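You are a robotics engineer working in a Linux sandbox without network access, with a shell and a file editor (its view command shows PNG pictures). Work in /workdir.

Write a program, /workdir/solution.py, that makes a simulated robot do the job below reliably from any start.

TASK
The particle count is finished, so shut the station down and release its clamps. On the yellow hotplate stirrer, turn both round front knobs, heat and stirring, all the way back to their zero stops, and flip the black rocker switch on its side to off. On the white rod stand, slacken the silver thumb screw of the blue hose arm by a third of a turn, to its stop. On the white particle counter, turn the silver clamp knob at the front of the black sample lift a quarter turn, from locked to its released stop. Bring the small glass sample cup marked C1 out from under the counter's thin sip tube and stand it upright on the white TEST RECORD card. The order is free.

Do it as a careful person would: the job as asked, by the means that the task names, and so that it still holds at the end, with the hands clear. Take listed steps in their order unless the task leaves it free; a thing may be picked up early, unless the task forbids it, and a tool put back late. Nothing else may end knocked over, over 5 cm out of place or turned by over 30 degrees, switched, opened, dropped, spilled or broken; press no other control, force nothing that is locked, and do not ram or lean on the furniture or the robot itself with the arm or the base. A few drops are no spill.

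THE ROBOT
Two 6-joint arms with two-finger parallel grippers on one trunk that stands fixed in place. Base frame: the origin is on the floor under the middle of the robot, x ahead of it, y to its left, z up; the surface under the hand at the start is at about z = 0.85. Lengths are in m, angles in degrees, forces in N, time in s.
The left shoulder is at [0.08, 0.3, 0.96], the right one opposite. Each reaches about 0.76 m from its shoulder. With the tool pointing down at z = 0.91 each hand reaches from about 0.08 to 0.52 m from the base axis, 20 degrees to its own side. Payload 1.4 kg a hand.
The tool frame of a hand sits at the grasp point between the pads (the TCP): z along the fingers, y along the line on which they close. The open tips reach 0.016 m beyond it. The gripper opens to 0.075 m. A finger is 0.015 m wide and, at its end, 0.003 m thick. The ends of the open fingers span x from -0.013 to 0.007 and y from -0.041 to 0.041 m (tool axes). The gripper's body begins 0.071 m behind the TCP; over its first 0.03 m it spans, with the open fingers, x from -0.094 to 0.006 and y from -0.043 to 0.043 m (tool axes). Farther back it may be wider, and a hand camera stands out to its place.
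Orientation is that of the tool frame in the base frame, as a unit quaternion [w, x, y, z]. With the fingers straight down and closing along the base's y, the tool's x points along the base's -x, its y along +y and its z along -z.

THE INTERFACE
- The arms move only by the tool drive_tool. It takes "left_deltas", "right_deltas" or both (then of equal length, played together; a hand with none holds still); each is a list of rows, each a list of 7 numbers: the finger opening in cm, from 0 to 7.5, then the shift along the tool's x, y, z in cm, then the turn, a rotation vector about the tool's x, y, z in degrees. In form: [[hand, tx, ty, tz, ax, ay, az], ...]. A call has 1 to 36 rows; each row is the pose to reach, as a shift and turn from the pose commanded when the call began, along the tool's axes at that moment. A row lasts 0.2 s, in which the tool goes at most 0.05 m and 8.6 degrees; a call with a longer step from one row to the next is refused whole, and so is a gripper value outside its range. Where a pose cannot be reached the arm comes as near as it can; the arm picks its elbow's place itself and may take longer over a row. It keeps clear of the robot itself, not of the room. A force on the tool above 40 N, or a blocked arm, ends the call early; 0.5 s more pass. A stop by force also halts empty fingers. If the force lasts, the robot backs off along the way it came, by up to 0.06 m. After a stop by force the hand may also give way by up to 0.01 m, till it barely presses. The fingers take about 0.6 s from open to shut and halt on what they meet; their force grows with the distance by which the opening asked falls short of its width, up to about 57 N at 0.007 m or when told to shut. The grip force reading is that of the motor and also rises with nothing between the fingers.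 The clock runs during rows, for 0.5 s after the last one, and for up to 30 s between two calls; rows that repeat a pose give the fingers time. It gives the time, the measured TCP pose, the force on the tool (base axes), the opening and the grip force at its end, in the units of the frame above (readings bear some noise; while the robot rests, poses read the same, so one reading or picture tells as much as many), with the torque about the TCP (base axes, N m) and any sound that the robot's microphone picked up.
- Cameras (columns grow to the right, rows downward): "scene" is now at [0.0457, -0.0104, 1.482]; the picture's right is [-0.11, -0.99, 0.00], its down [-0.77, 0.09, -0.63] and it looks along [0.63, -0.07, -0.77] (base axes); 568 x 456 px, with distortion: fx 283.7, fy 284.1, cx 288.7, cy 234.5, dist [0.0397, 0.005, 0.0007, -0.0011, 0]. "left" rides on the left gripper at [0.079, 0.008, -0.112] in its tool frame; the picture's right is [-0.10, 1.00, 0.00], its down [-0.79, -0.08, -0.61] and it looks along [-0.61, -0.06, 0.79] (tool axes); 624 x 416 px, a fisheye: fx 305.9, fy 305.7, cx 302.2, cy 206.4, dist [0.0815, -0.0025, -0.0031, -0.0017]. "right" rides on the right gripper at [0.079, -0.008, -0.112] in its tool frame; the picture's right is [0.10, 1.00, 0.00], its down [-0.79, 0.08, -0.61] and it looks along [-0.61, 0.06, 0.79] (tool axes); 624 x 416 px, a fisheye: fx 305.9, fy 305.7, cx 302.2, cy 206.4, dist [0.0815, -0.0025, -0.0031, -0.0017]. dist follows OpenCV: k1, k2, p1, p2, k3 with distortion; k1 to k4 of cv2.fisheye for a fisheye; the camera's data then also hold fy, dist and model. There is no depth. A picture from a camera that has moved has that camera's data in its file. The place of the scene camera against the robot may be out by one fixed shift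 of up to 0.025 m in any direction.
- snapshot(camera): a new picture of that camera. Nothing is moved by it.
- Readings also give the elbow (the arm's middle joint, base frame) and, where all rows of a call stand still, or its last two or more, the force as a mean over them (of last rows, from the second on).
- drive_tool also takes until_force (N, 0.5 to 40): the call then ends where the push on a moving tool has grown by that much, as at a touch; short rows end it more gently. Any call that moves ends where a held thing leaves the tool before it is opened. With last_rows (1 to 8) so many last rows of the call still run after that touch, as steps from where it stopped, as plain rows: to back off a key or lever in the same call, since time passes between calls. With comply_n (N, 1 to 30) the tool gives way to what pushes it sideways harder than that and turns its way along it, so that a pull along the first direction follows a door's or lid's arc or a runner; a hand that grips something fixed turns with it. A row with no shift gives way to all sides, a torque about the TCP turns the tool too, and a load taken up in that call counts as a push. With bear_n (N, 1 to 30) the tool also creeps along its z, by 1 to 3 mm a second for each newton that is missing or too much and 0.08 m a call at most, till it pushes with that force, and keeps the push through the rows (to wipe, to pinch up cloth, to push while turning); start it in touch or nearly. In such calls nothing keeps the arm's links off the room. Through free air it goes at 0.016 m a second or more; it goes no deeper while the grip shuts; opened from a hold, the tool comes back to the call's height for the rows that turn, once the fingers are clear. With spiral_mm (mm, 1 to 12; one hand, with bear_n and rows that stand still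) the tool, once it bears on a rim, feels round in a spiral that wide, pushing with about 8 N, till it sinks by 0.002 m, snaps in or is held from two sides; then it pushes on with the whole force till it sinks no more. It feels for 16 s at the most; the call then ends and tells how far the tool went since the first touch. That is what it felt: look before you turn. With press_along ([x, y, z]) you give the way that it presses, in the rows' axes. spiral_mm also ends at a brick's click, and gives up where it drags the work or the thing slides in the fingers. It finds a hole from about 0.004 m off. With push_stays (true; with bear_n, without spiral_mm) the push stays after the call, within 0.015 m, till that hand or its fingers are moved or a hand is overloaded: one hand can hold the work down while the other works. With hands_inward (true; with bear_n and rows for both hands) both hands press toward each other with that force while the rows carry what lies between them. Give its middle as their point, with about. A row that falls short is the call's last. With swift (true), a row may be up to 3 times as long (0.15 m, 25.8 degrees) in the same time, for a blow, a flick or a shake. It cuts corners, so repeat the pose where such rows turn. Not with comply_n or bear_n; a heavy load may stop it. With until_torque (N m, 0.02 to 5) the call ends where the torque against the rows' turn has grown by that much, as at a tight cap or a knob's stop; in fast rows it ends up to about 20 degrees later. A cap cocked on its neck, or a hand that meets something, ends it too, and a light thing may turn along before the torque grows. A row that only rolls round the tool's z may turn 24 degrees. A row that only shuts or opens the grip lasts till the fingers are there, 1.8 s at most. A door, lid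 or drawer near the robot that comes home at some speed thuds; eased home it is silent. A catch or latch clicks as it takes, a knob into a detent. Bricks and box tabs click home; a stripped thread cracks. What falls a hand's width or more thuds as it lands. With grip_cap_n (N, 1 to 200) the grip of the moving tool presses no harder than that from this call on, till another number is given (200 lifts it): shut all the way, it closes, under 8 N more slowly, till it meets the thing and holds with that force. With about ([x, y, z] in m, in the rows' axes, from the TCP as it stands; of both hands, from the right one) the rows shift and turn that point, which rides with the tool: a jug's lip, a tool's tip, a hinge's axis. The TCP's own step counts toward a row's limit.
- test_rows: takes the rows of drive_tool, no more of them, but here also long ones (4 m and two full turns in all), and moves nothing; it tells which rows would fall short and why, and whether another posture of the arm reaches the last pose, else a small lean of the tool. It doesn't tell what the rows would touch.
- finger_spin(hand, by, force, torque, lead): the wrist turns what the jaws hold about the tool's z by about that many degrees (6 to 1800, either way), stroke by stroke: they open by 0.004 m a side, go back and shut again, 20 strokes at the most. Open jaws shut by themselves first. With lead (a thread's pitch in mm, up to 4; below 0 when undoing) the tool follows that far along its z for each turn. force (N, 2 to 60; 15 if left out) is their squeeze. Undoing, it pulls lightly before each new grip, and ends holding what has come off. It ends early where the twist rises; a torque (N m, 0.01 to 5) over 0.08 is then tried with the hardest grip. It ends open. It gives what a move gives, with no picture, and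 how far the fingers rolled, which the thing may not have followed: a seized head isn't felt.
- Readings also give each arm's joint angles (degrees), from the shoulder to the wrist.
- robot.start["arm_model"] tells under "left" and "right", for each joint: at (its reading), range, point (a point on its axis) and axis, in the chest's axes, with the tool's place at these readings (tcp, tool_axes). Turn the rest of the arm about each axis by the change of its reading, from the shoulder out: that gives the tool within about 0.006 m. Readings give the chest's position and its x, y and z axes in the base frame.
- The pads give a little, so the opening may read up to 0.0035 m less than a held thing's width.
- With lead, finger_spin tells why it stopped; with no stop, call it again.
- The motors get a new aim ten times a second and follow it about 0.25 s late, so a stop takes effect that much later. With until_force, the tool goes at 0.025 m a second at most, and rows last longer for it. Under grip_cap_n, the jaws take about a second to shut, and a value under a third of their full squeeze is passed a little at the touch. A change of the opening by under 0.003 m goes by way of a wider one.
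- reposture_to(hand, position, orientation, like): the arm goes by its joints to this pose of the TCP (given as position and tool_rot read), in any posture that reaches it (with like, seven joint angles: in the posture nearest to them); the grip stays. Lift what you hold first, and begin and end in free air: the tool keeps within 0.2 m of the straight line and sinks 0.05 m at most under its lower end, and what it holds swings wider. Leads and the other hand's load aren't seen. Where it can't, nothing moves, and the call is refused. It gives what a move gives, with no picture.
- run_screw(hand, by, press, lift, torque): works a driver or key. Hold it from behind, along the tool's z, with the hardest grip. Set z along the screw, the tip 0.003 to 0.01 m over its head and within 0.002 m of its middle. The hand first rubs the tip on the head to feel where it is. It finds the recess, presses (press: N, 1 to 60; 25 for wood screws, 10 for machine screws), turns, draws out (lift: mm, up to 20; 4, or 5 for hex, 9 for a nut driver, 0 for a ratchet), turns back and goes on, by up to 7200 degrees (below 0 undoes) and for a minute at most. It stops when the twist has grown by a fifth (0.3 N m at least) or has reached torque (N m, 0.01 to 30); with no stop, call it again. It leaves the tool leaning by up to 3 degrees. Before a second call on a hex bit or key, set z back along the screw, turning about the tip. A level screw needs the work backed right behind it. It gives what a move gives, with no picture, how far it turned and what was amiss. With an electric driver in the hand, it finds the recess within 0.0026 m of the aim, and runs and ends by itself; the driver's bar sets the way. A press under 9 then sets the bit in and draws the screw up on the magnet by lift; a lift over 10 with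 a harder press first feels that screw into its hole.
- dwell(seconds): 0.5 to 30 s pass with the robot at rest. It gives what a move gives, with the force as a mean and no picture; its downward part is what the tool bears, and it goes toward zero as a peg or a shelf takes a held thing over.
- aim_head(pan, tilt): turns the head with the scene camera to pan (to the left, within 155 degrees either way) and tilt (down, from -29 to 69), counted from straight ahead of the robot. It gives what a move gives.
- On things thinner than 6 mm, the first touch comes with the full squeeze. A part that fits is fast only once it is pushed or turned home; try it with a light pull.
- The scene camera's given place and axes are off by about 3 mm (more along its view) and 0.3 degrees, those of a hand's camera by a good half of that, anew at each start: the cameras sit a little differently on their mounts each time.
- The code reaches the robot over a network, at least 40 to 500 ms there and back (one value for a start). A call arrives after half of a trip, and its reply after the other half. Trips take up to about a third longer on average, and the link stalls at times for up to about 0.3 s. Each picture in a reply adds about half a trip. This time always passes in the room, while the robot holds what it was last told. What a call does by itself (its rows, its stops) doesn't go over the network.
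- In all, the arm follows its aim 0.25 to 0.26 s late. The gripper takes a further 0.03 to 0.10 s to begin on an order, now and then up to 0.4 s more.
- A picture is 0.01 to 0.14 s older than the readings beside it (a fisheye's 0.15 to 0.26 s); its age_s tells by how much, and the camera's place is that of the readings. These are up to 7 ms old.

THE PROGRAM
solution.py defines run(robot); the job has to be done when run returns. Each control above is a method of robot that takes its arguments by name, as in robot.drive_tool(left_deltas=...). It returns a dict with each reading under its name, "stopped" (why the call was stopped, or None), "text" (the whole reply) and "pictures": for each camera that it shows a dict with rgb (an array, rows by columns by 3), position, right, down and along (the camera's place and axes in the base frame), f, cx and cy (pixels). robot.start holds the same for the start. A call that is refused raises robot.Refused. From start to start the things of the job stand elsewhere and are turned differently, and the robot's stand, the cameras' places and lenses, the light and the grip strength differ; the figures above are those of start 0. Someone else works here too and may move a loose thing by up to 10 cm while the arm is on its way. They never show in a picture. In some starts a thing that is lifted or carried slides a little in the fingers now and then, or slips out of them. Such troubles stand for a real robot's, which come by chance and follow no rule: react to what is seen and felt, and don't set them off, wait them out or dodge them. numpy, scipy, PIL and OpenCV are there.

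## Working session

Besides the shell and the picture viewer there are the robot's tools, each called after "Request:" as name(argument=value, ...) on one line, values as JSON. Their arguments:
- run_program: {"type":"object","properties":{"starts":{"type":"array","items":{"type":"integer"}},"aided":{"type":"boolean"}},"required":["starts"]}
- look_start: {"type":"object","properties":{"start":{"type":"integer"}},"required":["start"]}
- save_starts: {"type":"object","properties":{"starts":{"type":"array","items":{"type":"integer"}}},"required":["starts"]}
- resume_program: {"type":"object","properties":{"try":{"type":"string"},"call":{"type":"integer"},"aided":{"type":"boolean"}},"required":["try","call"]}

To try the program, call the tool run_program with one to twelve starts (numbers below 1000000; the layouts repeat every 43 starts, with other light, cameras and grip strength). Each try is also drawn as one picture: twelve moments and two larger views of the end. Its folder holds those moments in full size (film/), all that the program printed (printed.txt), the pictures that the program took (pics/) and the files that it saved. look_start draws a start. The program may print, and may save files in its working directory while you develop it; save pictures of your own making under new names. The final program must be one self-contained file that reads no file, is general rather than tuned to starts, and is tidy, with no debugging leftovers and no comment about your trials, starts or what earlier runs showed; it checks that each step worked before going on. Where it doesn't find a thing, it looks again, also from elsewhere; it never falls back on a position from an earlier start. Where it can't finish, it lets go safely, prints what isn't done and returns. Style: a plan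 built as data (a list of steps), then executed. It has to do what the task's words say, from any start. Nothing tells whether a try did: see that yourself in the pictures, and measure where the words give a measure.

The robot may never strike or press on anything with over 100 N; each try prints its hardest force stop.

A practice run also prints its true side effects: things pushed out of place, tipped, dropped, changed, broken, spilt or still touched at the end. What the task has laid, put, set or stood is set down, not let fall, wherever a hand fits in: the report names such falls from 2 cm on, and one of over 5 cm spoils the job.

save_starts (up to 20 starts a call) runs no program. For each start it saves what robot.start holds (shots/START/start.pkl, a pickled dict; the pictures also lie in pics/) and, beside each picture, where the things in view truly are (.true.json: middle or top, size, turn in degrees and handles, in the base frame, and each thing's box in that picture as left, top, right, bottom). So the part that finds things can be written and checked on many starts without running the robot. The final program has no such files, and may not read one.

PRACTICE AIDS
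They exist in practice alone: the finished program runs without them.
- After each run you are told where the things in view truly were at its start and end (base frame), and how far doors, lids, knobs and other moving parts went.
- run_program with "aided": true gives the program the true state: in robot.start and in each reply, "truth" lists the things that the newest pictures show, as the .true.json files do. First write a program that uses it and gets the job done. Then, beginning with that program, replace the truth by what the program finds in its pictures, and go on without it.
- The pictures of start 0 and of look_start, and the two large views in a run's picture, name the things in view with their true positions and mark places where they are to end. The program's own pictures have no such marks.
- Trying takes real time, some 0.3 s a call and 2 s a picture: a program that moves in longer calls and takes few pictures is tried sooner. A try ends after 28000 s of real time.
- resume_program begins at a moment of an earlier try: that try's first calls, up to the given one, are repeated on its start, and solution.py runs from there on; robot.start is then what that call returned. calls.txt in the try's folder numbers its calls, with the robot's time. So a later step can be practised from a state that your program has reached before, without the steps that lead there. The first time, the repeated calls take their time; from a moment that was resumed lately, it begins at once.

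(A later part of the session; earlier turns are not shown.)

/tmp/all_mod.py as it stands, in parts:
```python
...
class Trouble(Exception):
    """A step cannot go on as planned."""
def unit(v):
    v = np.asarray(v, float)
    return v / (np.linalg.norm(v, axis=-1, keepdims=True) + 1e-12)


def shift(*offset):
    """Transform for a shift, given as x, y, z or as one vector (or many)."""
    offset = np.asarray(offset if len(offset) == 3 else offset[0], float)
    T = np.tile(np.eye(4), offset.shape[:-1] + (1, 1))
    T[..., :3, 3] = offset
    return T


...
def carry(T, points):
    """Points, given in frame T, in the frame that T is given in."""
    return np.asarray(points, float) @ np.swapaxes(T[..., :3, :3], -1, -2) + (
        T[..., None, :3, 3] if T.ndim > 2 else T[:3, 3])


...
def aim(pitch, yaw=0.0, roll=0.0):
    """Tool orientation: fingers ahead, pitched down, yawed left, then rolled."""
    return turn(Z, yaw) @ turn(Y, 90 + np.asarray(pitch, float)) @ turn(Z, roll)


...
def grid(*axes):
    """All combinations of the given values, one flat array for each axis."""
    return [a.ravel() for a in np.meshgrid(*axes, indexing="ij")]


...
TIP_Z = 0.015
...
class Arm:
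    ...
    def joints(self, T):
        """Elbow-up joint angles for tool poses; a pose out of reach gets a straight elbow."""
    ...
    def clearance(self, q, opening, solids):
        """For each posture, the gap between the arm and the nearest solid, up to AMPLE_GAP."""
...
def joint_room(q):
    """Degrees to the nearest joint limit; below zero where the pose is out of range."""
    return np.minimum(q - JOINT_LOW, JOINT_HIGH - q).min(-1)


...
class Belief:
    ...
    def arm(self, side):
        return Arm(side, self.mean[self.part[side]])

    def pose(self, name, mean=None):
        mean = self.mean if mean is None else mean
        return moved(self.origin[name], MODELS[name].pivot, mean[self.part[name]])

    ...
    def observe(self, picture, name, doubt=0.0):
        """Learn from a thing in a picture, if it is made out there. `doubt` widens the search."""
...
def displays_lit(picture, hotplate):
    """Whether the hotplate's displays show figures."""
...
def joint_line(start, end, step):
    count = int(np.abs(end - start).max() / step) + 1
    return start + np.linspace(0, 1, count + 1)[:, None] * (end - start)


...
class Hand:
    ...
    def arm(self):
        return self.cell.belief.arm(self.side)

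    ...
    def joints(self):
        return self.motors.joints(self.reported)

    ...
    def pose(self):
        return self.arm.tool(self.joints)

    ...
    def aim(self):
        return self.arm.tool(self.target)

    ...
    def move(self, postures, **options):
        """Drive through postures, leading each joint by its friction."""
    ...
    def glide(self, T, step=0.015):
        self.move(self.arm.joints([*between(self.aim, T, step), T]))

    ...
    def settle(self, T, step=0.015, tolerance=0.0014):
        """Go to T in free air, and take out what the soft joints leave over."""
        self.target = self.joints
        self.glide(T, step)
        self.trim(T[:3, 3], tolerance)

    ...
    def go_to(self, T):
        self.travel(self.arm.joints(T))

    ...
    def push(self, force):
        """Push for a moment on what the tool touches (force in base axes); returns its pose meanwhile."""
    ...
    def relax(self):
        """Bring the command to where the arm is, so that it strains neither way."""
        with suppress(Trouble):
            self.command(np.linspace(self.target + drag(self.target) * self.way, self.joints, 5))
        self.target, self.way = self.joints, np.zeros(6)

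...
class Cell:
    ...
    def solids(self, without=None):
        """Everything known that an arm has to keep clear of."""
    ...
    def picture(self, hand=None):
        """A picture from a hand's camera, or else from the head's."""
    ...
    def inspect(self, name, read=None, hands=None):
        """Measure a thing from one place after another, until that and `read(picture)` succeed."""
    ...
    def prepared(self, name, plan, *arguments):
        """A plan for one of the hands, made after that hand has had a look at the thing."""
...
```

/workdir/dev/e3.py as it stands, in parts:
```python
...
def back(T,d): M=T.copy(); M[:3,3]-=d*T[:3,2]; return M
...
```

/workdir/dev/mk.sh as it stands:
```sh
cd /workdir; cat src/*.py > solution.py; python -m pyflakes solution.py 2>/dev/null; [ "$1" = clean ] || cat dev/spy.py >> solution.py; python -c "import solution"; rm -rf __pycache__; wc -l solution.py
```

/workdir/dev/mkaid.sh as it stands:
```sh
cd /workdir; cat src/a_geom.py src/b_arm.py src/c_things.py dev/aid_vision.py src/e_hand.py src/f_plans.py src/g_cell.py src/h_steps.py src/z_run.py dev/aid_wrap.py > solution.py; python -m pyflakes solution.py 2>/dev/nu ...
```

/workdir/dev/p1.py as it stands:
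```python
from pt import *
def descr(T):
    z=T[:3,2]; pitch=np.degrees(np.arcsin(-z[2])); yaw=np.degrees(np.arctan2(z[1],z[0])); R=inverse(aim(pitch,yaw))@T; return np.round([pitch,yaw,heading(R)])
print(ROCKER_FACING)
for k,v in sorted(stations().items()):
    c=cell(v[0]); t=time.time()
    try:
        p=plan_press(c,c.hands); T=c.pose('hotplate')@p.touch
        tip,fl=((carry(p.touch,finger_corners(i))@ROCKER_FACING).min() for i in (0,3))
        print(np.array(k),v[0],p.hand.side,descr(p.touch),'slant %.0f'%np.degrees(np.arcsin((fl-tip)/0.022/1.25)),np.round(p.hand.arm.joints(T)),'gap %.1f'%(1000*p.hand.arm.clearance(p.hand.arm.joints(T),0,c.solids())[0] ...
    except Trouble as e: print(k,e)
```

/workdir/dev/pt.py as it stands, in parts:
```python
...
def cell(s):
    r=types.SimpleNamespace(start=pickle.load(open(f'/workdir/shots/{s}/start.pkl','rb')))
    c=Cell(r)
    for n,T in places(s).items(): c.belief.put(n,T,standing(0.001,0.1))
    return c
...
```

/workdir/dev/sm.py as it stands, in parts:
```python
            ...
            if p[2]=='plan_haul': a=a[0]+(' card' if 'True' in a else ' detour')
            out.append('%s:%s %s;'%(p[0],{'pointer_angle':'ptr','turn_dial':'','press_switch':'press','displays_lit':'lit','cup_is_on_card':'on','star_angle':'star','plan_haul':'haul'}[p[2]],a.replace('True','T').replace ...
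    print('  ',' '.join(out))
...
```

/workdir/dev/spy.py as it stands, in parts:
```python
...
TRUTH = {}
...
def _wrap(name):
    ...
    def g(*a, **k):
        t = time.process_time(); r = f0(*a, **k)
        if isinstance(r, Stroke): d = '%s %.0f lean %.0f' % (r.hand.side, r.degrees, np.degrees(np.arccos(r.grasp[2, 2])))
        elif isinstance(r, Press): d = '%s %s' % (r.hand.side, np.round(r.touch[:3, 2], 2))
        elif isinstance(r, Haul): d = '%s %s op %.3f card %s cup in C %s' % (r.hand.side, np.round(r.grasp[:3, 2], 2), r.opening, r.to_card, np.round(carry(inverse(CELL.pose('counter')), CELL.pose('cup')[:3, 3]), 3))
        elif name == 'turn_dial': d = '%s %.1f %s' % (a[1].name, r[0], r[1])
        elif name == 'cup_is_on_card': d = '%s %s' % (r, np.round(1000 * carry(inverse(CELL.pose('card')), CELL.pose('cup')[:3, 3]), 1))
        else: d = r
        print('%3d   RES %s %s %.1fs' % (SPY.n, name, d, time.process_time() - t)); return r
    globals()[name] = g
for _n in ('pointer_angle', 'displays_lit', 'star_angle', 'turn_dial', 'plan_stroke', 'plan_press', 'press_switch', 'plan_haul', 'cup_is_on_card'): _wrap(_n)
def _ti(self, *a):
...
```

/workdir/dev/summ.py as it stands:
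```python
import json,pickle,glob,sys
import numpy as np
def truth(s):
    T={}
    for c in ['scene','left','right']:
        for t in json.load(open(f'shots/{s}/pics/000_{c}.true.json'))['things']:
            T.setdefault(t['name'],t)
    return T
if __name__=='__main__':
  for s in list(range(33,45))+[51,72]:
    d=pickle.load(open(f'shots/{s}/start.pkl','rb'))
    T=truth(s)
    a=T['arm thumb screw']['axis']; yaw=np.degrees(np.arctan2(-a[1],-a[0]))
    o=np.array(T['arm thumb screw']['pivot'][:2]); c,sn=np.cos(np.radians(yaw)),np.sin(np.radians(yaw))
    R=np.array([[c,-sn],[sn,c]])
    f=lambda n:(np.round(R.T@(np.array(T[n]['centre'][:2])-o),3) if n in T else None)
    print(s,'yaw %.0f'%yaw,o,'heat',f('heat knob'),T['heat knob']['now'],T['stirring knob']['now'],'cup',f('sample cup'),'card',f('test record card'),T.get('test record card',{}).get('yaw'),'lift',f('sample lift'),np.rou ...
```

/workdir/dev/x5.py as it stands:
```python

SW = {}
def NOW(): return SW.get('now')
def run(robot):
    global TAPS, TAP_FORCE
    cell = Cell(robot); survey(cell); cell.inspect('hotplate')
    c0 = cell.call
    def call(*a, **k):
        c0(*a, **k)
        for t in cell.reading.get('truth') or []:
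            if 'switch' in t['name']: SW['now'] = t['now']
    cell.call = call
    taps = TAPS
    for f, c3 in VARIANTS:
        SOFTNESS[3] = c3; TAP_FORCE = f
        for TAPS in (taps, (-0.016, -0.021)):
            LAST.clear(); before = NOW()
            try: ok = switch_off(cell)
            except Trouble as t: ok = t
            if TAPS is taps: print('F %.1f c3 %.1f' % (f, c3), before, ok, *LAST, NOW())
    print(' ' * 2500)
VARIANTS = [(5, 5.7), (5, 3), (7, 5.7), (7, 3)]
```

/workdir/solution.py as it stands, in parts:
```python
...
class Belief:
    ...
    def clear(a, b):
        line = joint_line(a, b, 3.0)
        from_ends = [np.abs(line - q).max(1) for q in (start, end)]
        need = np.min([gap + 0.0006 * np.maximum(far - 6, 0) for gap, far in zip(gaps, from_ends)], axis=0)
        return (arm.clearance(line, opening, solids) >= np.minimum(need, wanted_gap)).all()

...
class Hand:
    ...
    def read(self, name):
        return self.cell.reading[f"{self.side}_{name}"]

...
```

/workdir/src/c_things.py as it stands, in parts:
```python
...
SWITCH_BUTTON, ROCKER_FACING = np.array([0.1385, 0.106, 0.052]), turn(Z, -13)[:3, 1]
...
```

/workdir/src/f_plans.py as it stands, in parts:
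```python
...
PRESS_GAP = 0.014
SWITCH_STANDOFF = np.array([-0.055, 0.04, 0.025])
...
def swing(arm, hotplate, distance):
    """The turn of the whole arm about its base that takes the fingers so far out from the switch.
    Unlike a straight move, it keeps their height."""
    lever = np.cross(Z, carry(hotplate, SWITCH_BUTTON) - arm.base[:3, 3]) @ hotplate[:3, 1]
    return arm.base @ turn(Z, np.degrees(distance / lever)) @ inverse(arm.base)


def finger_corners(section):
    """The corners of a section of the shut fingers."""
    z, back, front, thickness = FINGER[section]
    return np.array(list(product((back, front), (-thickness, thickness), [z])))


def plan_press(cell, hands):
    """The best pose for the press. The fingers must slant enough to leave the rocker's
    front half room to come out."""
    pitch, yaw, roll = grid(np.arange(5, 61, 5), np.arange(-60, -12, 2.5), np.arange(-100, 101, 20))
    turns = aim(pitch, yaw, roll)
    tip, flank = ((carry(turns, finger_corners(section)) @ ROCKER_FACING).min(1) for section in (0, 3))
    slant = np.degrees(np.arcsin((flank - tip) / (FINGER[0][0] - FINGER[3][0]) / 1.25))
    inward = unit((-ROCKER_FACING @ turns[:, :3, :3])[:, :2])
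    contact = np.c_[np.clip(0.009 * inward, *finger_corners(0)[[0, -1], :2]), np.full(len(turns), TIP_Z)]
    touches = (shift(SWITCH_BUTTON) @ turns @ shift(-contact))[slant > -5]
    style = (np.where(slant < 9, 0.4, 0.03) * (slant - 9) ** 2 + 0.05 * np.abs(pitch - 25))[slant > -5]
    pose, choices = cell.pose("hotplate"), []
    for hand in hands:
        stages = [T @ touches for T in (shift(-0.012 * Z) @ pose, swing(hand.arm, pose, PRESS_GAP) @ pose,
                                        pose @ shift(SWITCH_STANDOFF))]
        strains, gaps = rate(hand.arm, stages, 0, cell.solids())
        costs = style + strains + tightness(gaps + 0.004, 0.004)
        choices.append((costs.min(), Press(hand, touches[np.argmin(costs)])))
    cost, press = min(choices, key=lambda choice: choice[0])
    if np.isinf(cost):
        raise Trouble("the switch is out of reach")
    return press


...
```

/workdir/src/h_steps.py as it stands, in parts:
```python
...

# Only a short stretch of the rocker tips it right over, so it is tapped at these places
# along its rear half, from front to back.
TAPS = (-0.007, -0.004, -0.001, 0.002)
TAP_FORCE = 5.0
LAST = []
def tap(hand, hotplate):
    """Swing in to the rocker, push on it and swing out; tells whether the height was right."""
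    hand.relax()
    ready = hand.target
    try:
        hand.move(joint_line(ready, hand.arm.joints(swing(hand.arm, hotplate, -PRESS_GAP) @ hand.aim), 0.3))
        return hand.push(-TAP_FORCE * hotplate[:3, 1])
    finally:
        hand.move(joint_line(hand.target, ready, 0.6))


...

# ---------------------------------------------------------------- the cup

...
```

Request:
resume_program(try="022_start199", call=1, aided=true)

```text
start 199: the program ran to its end; ended at 448 s after 243 calls; force stops 0; side effects: none; picture: runs/026_start199/film.png
truly, at the start (base frame, m): heat knob middle [0.598, 0.091, 0.901], turned to 120.0 degrees (shut 0.0, open 270.0); stirring knob middle [0.601, 0.007, 0.901], turned to 135.0 degrees (shut 0.0, open 270.0); stirrer power switch middle [0.725, 0.161, 0.902], turned to 13.0 degrees (shut -13.0, open 13.0); arm thumb screw middle [0.705, -0.108, 1.152], turned to 0.0 degrees (shut 0.0, open 120.0); lift clamp knob middle [0.593, -0.494, 0.902], turned to 0.0 degrees (shut 0.0, open 90.0); sample cup middle [0.619, -0.371, 0.892], turned 133.0 degrees; test record card middle [0.49, -0.183, 0.851], turned 32.0 degrees; sample lift middle [0.634, -0.452, 0.884], slid to -0.0 (shut 0.0, open 0.035); control key middle [0.563, -0.642, 0.873], slid to -0.0 (shut 0.0, open 0.003); shift key middle [0.583, -0.649, 0.874], slid to -0.0 (shut 0.0, open 0.003); caps lock key middle [0.601, -0.641, 0.876], slid to -0.0 (shut 0.0, open 0.003); function key middle [0.566, -0.663, 0.873], slid to -0.0 (shut 0.0, open 0.003); tab key middle [0.62, -0.637, 0.878], slid to -0.0 (shut 0.0, open 0.003); grave key middle [0.638, -0.63, 0.88], slid to -0.0 (shut 0.0, open 0.003); escape key middle [0.655, -0.627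, 0.882], slid to -0.0 (shut 0.0, open 0.003); system key middle [0.568, -0.682, 0.873], slid to -0.0 (shut 0.0, open 0.003)
truly, at the end (base frame, m): heat knob middle [0.598, 0.091, 0.901], turned to 120.0 degrees (shut 0.0, open 270.0); stirring knob middle [0.601, 0.007, 0.901], turned to 135.0 degrees (shut 0.0, open 270.0); arm thumb screw middle [0.705, -0.108, 1.152], turned to 0.0 degrees (shut 0.0, open 120.0); lift clamp knob middle [0.593, -0.494, 0.902], turned to 0.0 degrees (shut 0.0, open 90.0); sample cup middle [0.619, -0.371, 0.892], turned 133.0 degrees; test record card middle [0.49, -0.183, 0.851], turned 32.0 degrees; big beaker middle [0.776, 0.066, 1.03], turned -38.0 degrees; hotplate stirrer middle [0.749, 0.056, 0.9], turned -87.0 degrees; blue hose arm middle [0.736, -0.075, 1.165], turned to 0.0 degrees (shut 0.0, open 110.0); boss sleeve middle [0.732, -0.128, 1.155], slid to -0.0 (shut -0.25, open 0.3); tube stand middle [0.805, -0.148, 1.21], turned -90.0 degrees; sample lift middle [0.634, -0.452, 0.884], slid to -0.0 (shut 0.0, open 0.035); control key middle [0.563, -0.642, 0.873], slid to -0.0 (shut 0.0, open 0.003)
truly, parts that move: heat knob turns from 0 (shut) to 270 (open) degrees: 120 at the start, 120 to 120 on the way, 120 at the end; stirring knob turns from 0 (shut) to 270 (open) degrees: 135 at the start, 135 to 135 on the way, 135 at the end; stirrer power switch turns from -13 (shut) to 13 (open) degrees: 13 at the start, -13 to 13 on the way, 13 at the end; arm thumb screw turns from 0 (shut) to 120 (open) degrees: 0 at the start, 0 to 0 on the way, 0 at the end; lift clamp knob turns from 0 (shut) to 90 (open) degrees: 0 at the start, 0 to 0 on the way, 0 at the end; sample lift slides from 0 (shut) to 35 (open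) mm: -0 at the start, -0 to -0 on the way, -0 at the end; control key slides from 0 (shut) to 3 (open) mm: -0 at the start, -0 to -0 on the way, -0 at the end; shift key slides from 0 (shut) to 3 (open) mm: -0 at the start, -0 to -0 on the way, -0 at the end
```

```bash
cd /workdir && cp dev/keep_solution.py solution.py; head -4 runs/025_*/printed.txt runs/026_*/printed.txt | cut -c1-200
```

```text
==> runs/025_start173/printed.txt <==
F 5.0 c3 5.7 None None ([-6.9, -1.0, 0.7], 13.0) ([-2.9, -0.0, 1.5], 12.9) ([-2.9, -5.1, -7.5], 12.6) ([4.2, 0.8, 2.4], -10.4) -10.4
F 5.0 c3 3.0 -10.4 the displays are still lit ([-6.6, 0.5, -2.1], 13.0) ([-4.7, 1.0, -0.9], 13.0) ([-3.2, 1.3, -0.9], 12.3) ([5.7, -13.5, 21.6], 12.3) 12.3
F 7.0 c3 5.7 12.2 the displays are still lit ([-6.6, -0.5, -1.6], 13.0) ([-6.0, -0.4, -3.2], 13.0) ([-2.7, 0.5, 1.2], 11.8) ([-1.5, -5.8, -10.8], 13.0) 13.0
F 7.0 c3 3.0 12.5 None ([-7.2, -0.2, -2.9], 13.0) ([-6.1, -6.0, -9.4], 12.8) ([-3.6, -4.5, -7.2], 12.7) ([4.0, 2.1, 9.3], -10.2) -10.2

==> runs/026_start199/printed.txt <==
F 5.0 c3 5.7 None None ([-3.7, -3.0, 4.3], -13.0) ([-4.4, -2.4, -0.3], -13.0) ([-0.8, -4.3, 0.9], -13.0) ([0.7, -5.2, -3.8], -13.0) -13.0
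F 5.0 c3 3.0 13.0 None ([-4.2, -3.8, 4.6], -13.0) ([-4.4, -4.0, -1.8], -13.0) ([-1.2, -5.4, 4.1], -13.0) ([1.6, -6.6, 2.5], -13.0) -13.0
F 7.0 c3 5.7 13.0 None ([-5.6, -4.9, 1.6], -13.0) ([-4.4, -4.9, 1.5], -13.0) ([-2.2, -6.4, -0.2], -13.0) ([0.7, -7.5, 1.3], -13.0) -13.0
F 7.0 c3 3.0 13.0 None ([-4.9, -5.5, 3.2], -13.0) ([-5.0, -5.1, 0.4], -13.0) ([-1.7, -7.0, 1.0], -13.0) ([-0.8, -7.6, -0.1], -13.0) -13.0
```

```bash
cd /workdir && python - <<'EOF'
p='src/h_steps.py'; s=open(p).read()
s=s.replace("TAP_FORCE = 5.0","TAP_FORCE = np.array([3.0, -4.5, 0.0])")
s=s.replace("hand.push(-TAP_FORCE * hotplate[:3, 1])","hand.push(hotplate[:3, :3] @ TAP_FORCE)")
open(p,'w').write(s)
p='dev/x5.py'; s=open(p).read()
s=s.replace("for f, c3 in VARIANTS","for f, c3 in VARIANTS").replace("TAP_FORCE = f","TAP_FORCE = np.array([f, -4.5, 0])")
s=s.replace("for TAPS in (taps, (-0.016, -0.021)):","for TAPS in (taps, (-0.013,)):").replace("LAST.clear();","TAP_FORCE[0] *= TAPS is taps; LAST.clear();")
s=s.replace("[(5, 5.7), (5, 3), (7, 5.7), (7, 3)]","[(2.5, 5.7), (4.5, 5.7), (2.5, 2), (4.5, 2), (6, 2)]")
open(p,'w').write(s)
EOF
cat src/*.py dev/x5.py > solution.py
```

```text
(no output)
```

Request:
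resume_program(try="022_start173", call=1, aided=true)

```text
start 173: the program ran to its end; ended at 471 s after 254 calls; force stops 0; side effects: none; picture: runs/027_start173/film.png
truly, at the start (base frame, m): heat knob middle [0.558, -0.499, 0.901], turned to 120.0 degrees (shut 0.0, open 270.0); stirring knob middle [0.501, -0.561, 0.901], turned to 135.0 degrees (shut 0.0, open 270.0); stirrer power switch middle [0.697, -0.54, 0.902], turned to 13.0 degrees (shut -13.0, open 13.0); arm thumb screw middle [0.493, -0.717, 1.152], turned to 0.0 degrees (shut 0.0, open 120.0); lift clamp knob middle [0.141, -0.91, 0.902], turned to 0.0 degrees (shut 0.0, open 90.0); sample cup middle [0.209, -0.864, 0.892], turned -146.0 degrees; test record card middle [0.216, -0.66, 0.851], turned -62.0 degrees; sample lift middle [0.199, -0.909, 0.884], slid to -0.0 (shut 0.0, open 0.035); tube stand middle [0.535, -0.815, 1.21], turned -135.0 degrees; control key middle [0.015, -0.993, 0.873], slid to -0.0 (shut 0.0, open 0.003); shift key middle [0.024, -1.012, 0.874], slid to -0.0 (shut 0.0, open 0.003); caps lock key middle [0.042, -1.02, 0.876], slid to -0.0 (shut 0.0, open 0.003); tab key middle [0.059, -1.03, 0.878], slid to -0.0 (shut 0.0, open 0.003); tote lid middle [0.332, -0.863, 0.539], turned -135.0 degrees
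truly, at the end (base frame, m): heat knob middle [0.558, -0.499, 0.901], turned to 120.0 degrees (shut 0.0, open 270.0); stirring knob middle [0.501, -0.561, 0.901], turned to 135.0 degrees (shut 0.0, open 270.0); stirrer power switch middle [0.698, -0.541, 0.902], turned to -11.4 degrees (shut -13.0, open 13.0); arm thumb screw middle [0.493, -0.717, 1.152], turned to 0.0 degrees (shut 0.0, open 120.0); lift clamp knob middle [0.141, -0.91, 0.902], turned to 0.0 degrees (shut 0.0, open 90.0); sample cup middle [0.209, -0.864, 0.892], turned -146.0 degrees; test record card middle [0.216, -0.66, 0.851], turned -62.0 degrees; big beaker middle [0.666, -0.644, 1.03], turned -83.0 degrees; hotplate stirrer middle [0.64, -0.632, 0.9], turned -133.0 degrees; blue hose arm middle [0.538, -0.715, 1.165], turned to 0.0 degrees (shut 0.0, open 110.0); boss sleeve middle [0.498, -0.75, 1.155], slid to -0.0 (shut -0.25, open 0.3); tube stand middle [0.535, -0.815, 1.21], turned -135.0 degrees; carboy cap middle [0.583, -0.428, 0.657], turned -135.0 degrees; carboy cap middle [0.75, -0.622, 0.657], turned -51.0 degrees
truly, parts that move: heat knob turns from 0 (shut) to 270 (open) degrees: 120 at the start, 120 to 120 on the way, 120 at the end; stirring knob turns from 0 (shut) to 270 (open) degrees: 135 at the start, 135 to 135 on the way, 135 at the end; stirrer power switch turns from -13 (shut) to 13 (open) degrees: 13 at the start, -11.9 to 13 on the way, -11.4 at the end; arm thumb screw turns from 0 (shut) to 120 (open) degrees: 0 at the start, 0 to 0 on the way, 0 at the end; lift clamp knob turns from 0 (shut) to 90 (open) degrees: 0 at the start, 0 to 0 on the way, 0 at the end; sample lift slides from 0 (shut) to 35 (open) mm: -0 at the start, -0 to -0 on the way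, -0 at the end; control key slides from 0 (shut) to 3 (open) mm: -0 at the start, -0 to -0 on the way, -0 at the end; shift key slides from 0 (shut) to 3 (open) mm: -0 at the start, -0 to -0 on the way, -0 at the end
```

```bash
cd /workdir && cp dev/keep_solution.py solution.py; head -5 runs/027_*/printed.txt | cut -c1-200
```

```text
F 2.5 c3 5.7 None None ([-6.4, -1.2, -0.2], 13.0) ([-2.0, 0.0, 3.1], 13.0) ([0.9, 0.4, 0.9], 4.0) ([3.9, 0.7, -1.0], -10.2) -10.2
F 4.5 c3 5.7 -11.9 None ([-3.5, 1.3, 4.4], -10.2) ([-1.5, 1.4, 1.4], -9.9) ([0.8, 2.2, 1.9], -9.6) ([3.2, 2.9, -3.0], -7.6) -7.6
F 2.5 c3 2.0 -7.8 None ([-5.3, 2.0, 0.5], -7.9) ([-2.1, 0.9, -4.8], -3.0) ([1.7, 1.7, 7.4], -10.0) ([1.7, -5.8, -14.3], -10.2) -10.2
F 4.5 c3 2.0 -11.3 None ([-3.5, 1.3, -3.4], -1.7) ([-2.4, -5.7, -10.6], 12.5) ([0.8, 1.0, 5.0], -9.7) ([1.5, -4.9, -18.5], -9.8) -9.8
F 6.0 c3 2.0 -10.5 None ([-2.1, 1.2, 2.1], -9.0) ([-2.2, 1.1, -3.7], -5.6) ([2.0, 2.4, 1.6], -10.1) ([4.3, 1.2, 3.4], -9.7) -9.7
```

```bash
cd /workdir && cat > dev/p4.py <<'EOF'
from pt import *
c=cell(1); hand=c.hands[1]; pose=c.pose('hotplate')
pitch,yaw,roll=grid(np.arange(0,61,2.5),np.arange(-70,-12,1.25),np.arange(-180,181,10))
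turns=aim(pitch,yaw,roll)
tip,flank=((carry(turns,finger_corners(s))@ROCKER_FACING).min(1) for s in (0,3))
slant=np.degrees(np.arcsin((flank-tip)/0.022/1.25))
inward=unit((-ROCKER_FACING@turns[:,:3,:3])[:,:2])
contact=np.c_[np.clip(0.009*inward,*finger_corners(0)[[0,-1],:2]),np.full(len(turns),TIP_Z)]
T=pose@shift(SWITCH_BUTTON)@turns@shift(-contact)
q=hand.arm.joints(T); ok=np.flatnonzero((joint_room(q)>0)&(slant>-15)&(q[:,2]>31))
gap=hand.arm.clearance(q[ok],0,c.solids()); ok=ok[gap>0.002]
low=hand.arm.clearance(hand.arm.joints(shift(0,0,-0.012)@T[ok]),0,c.solids())
for r in np.unique(roll[ok]):
    k=np.flatnonzero((roll[ok]==r)&(low>-0.002))
    for i in k[np.argsort(-slant[ok][k]-0.1*q[ok][k,2])[:2]]: j=ok[i]; print(pitch[j],yaw[j],roll[j],'slant %.1f'%slant[j],np.round(q[j]),'low gap %.1f'%(1000*low[i]))
EOF
python dev/p4.py
```

```text
30.0 -13.75 -140 slant -6.2 [  -8.   75.   33.   23.   40. -111.] low gap 0.1
27.5 -12.5 -130 slant -6.5 [  -8.   75.   35.   17.   40. -104.] low gap 0.8
22.5 -13.75 -120 slant -4.8 [ -7.  77.  34.  11.  44. -97.] low gap -0.4
22.5 -12.5 -120 slant -5.7 [ -8.  75.  38.   8.  43. -98.] low gap -0.4
17.5 -15.0 -110 slant -2.8 [ -7.  79.  33.   4.  47. -90.] low gap 0.7
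17.5 -13.75 -110 slant -3.8 [ -7.  77.  38.   1.  46. -91.] low gap 0.7
10.0 -16.25 -100 slant -0.7 [ -7.  81.  35. -10.  51. -87.] low gap -1.2
12.5 -16.25 -100 slant -0.7 [ -7.  81.  32.  -3.  50. -85.] low gap 3.2
17.5 -13.75 -90 slant -1.5 [ -7.  78.  31.   6.  46. -71.] low gap -1.4
25.0 -13.75 0 slant -6.7 [-12.  69.  34.  20.  39.  22.] low gap -2.0
25.0 -12.5 0 slant -7.5 [-13.  67.  37.  17.  37.  21.] low gap -1.9
27.5 -13.75 10 slant -12.5 [-13.  69.  32.  24.  37.  33.] low gap -1.3
15.0 -33.75 50 slant -14.1 [-9. 74. 33. 17. 63. 81.] low gap -1.2
10.0 -37.5 60 slant -11.6 [-8. 76. 36.  8. 69. 88.] low gap -0.4
10.0 -36.25 60 slant -12.8 [-8. 74. 41.  4. 68. 86.] low gap -0.4
```

```bash
cd /workdir && python - <<'EOF'
p='src/f_plans.py'; s=open(p).read()
s=s.replace("pitch, yaw, roll = grid(np.arange(5, 61, 5), np.arange(-60, -12, 2.5), np.arange(-100, 101, 20))","pitch, yaw, roll = grid(np.arange(10, 46, 2.5), np.arange(-50, -12, 2.5), np.arange(-100, 21, 20))")
s=s.replace("style = (np.where(slant < 9, 0.4, 0.03) * (slant - 9) ** 2 + 0.05 * np.abs(pitch - 25))[slant > -5]",
"""style = (0.4 * np.maximum(10 - slant, 0) ** 2 + 0.2 * np.abs(slant - 13)
             + 0.05 * np.hypot(pitch - 25, roll + 100))[slant > -5]""")
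open(p,'w').write(s)
p='src/h_steps.py'; s=open(p).read()
a=s.index("# Only a short stretch"); b=s.index("# ---------------------------------------------------------------- the cup")
s=s[:a]+'''# Only a short stretch of the rocker tips it right over, so its rear half is tapped at several
# places, from front to back. The push (in the hotplate's axes) goes inward and to the rear.
TAPS = np.array([-0.008, -0.0045, -0.001, 0.002])
TAP_FORCE = np.array([3.5, -4.5, 0.0])


def tap(hand, hotplate, touch):
    """Swing in to `touch` and push there; tells whether the fingertips kept their height."""
    hand.settle(swing(hand.arm, hotplate, PRESS_GAP) @ touch, step=0.008)
    hand.relax()
    ready = hand.target
    try:
        hand.move(joint_line(ready, hand.arm.joints(swing(hand.arm, hotplate, -PRESS_GAP) @ hand.aim), 0.3))
        return abs(hand.push(hotplate[:3, :3] @ TAP_FORCE)[2, 3] - touch[2, 3]) < 0.005
    finally:
        hand.move(joint_line(hand.target, ready, 0.6))


def press_switch(cell, taps):
    """Press the rocker with the shut fingertips; a tap that slips off is given again."""
    press = cell.prepared("hotplate", plan_press)
    hand = press.hand

    def place(offset):
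        return cell.pose("hotplate") @ shift(offset) @ press.touch

    hand.grip = 0.0
    hand.go_to(place(SWITCH_STANDOFF))
    cell.belief.observe(cell.picture(hand), "hotplate")
    try:
        hand.settle(place(0.4 * SWITCH_STANDOFF + PRESS_GAP * Y), tolerance=0.004)
        for along in taps:
            any(tap(hand, cell.pose("hotplate"), place(along * X)) for _ in range(2))
    finally:
        hand.glide(place(SWITCH_STANDOFF))


def switch_off(cell):
    for farther in (0, 0.004):
        press_switch(cell, TAPS + farther)
        if not cell.inspect("hotplate", lambda picture: displays_lit(picture, cell.pose("hotplate"))):
            return
    raise Trouble("the displays are still lit")


'''+s[b:]
open(p,'w').write(s)
p='dev/spy.py'; s=open(p).read()
s=s.replace("'press_switch', 'plan_haul'","'tap', 'plan_haul'").replace("        else: d = r\n","        elif name == 'tap': d = '%s(%s)' % (r, TRUTH.get('stirrer power switch', {}).get('now'))\n        else: d = r\n")
open(p,'w').write(s)
p='dev/sm.py'; s=open(p).read()
s=s.replace("'press_switch':'press'","'press_switch':'press','tap':'tap'")
open(p,'w').write(s)
EOF
python dev/p1.py; sh dev/mk.sh
```

```text
[0.225 0.974 0.   ]
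[ 0.503 -0.727] 1 right [  12.  -15. -100.] slant -2 [ -7.  79.  37.  -7.  49. -85.] gap 4.1 0.1s
[ 0.62  -0.208] 2 left [  25.  -35. -100.] slant 14 [-13.  44.  96. -23.  17. -92.] gap 4.1 0.3s
[ 0.62  -0.008] 11 left [  25.  -35. -100.] slant 14 [ 11.  43.  95. -15.  39. -78.] gap 4.1 0.1s
[0.62  0.092] 4 left [  25.  -35. -100.] slant 14 [ 23.  49.  82.  -2.  48. -69.] gap 4.1 0.2s
[ 0.67  -0.358] 8 left [  25.  -32. -100.] slant 12 [-27.  65.  54.  -4.   2. -99.] gap 4.1 0.1s
[ 0.67  -0.058] 7 left [  25.  -35. -100.] slant 14 [  5.  51.  80. -11.  33. -82.] gap 4.1 0.2s
[ 0.67  -0.008] 0 left [  25.  -35. -100.] slant 14 [ 10.  53.  77.  -7.  38. -79.] gap 4.1 0.2s
[0.67  0.142] 24 left [  25.  -32. -100.] slant 12 [ 25.  64.  54.  12.  48. -69.] gap 4.1 0.1s
[0.67  0.242] 29 left [  12.  -28. -100.] slant 8 [ 34.  76.  42.  -5.  57. -80.] gap 4.2 0.0s
[ 0.72  -0.108] 27 left [  25.  -35. -100.] slant 14 [ -1.  63.  58.  -2.  28. -85.] gap 4.1 0.1s
[ 0.72  -0.058] 3 left [  25.  -35. -100.] slant 14 [  4.  64.  56.   1.  33. -83.] gap 4.1 0.1s
[ 0.72  -0.008] 9 left [  25.  -32. -100.] slant 12 [  9.  64.  56.   1.  35. -81.] gap 4.1 0.1s
[0.72  0.042] 13 left [  20.  -32. -100.] slant 12 [ 14.  67.  54.  -4.  41. -82.] gap 4.2 0.1s
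[0.72  0.092] 19 left [  15.  -30. -100.] slant 10 [ 19.  70.  54. -12.  44. -85.] gap 4.2 0.1s
[ 0.77  -0.158] 34 left [  12.  -28. -100.] slant 8 [ -7.  76.  44. -17.  18. -96.] gap 4.2 0.0s
[ 0.77  -0.058] 14 left [  12.  -28. -100.] slant 8 [  3.  75.  47. -18.  27. -93.] gap 4.2 0.0s
[ 0.77  -0.008] 10 left [  12.  -28. -100.] slant 8 [  8.  77.  43. -15.  32. -92.] gap 4.2 0.0s
[0.77  0.042] 5 left [  12.  -25. -100.] slant 6 [ 12.  78.  40. -13.  34. -92.] gap 4.2 0.0s
1905 solution.py
```

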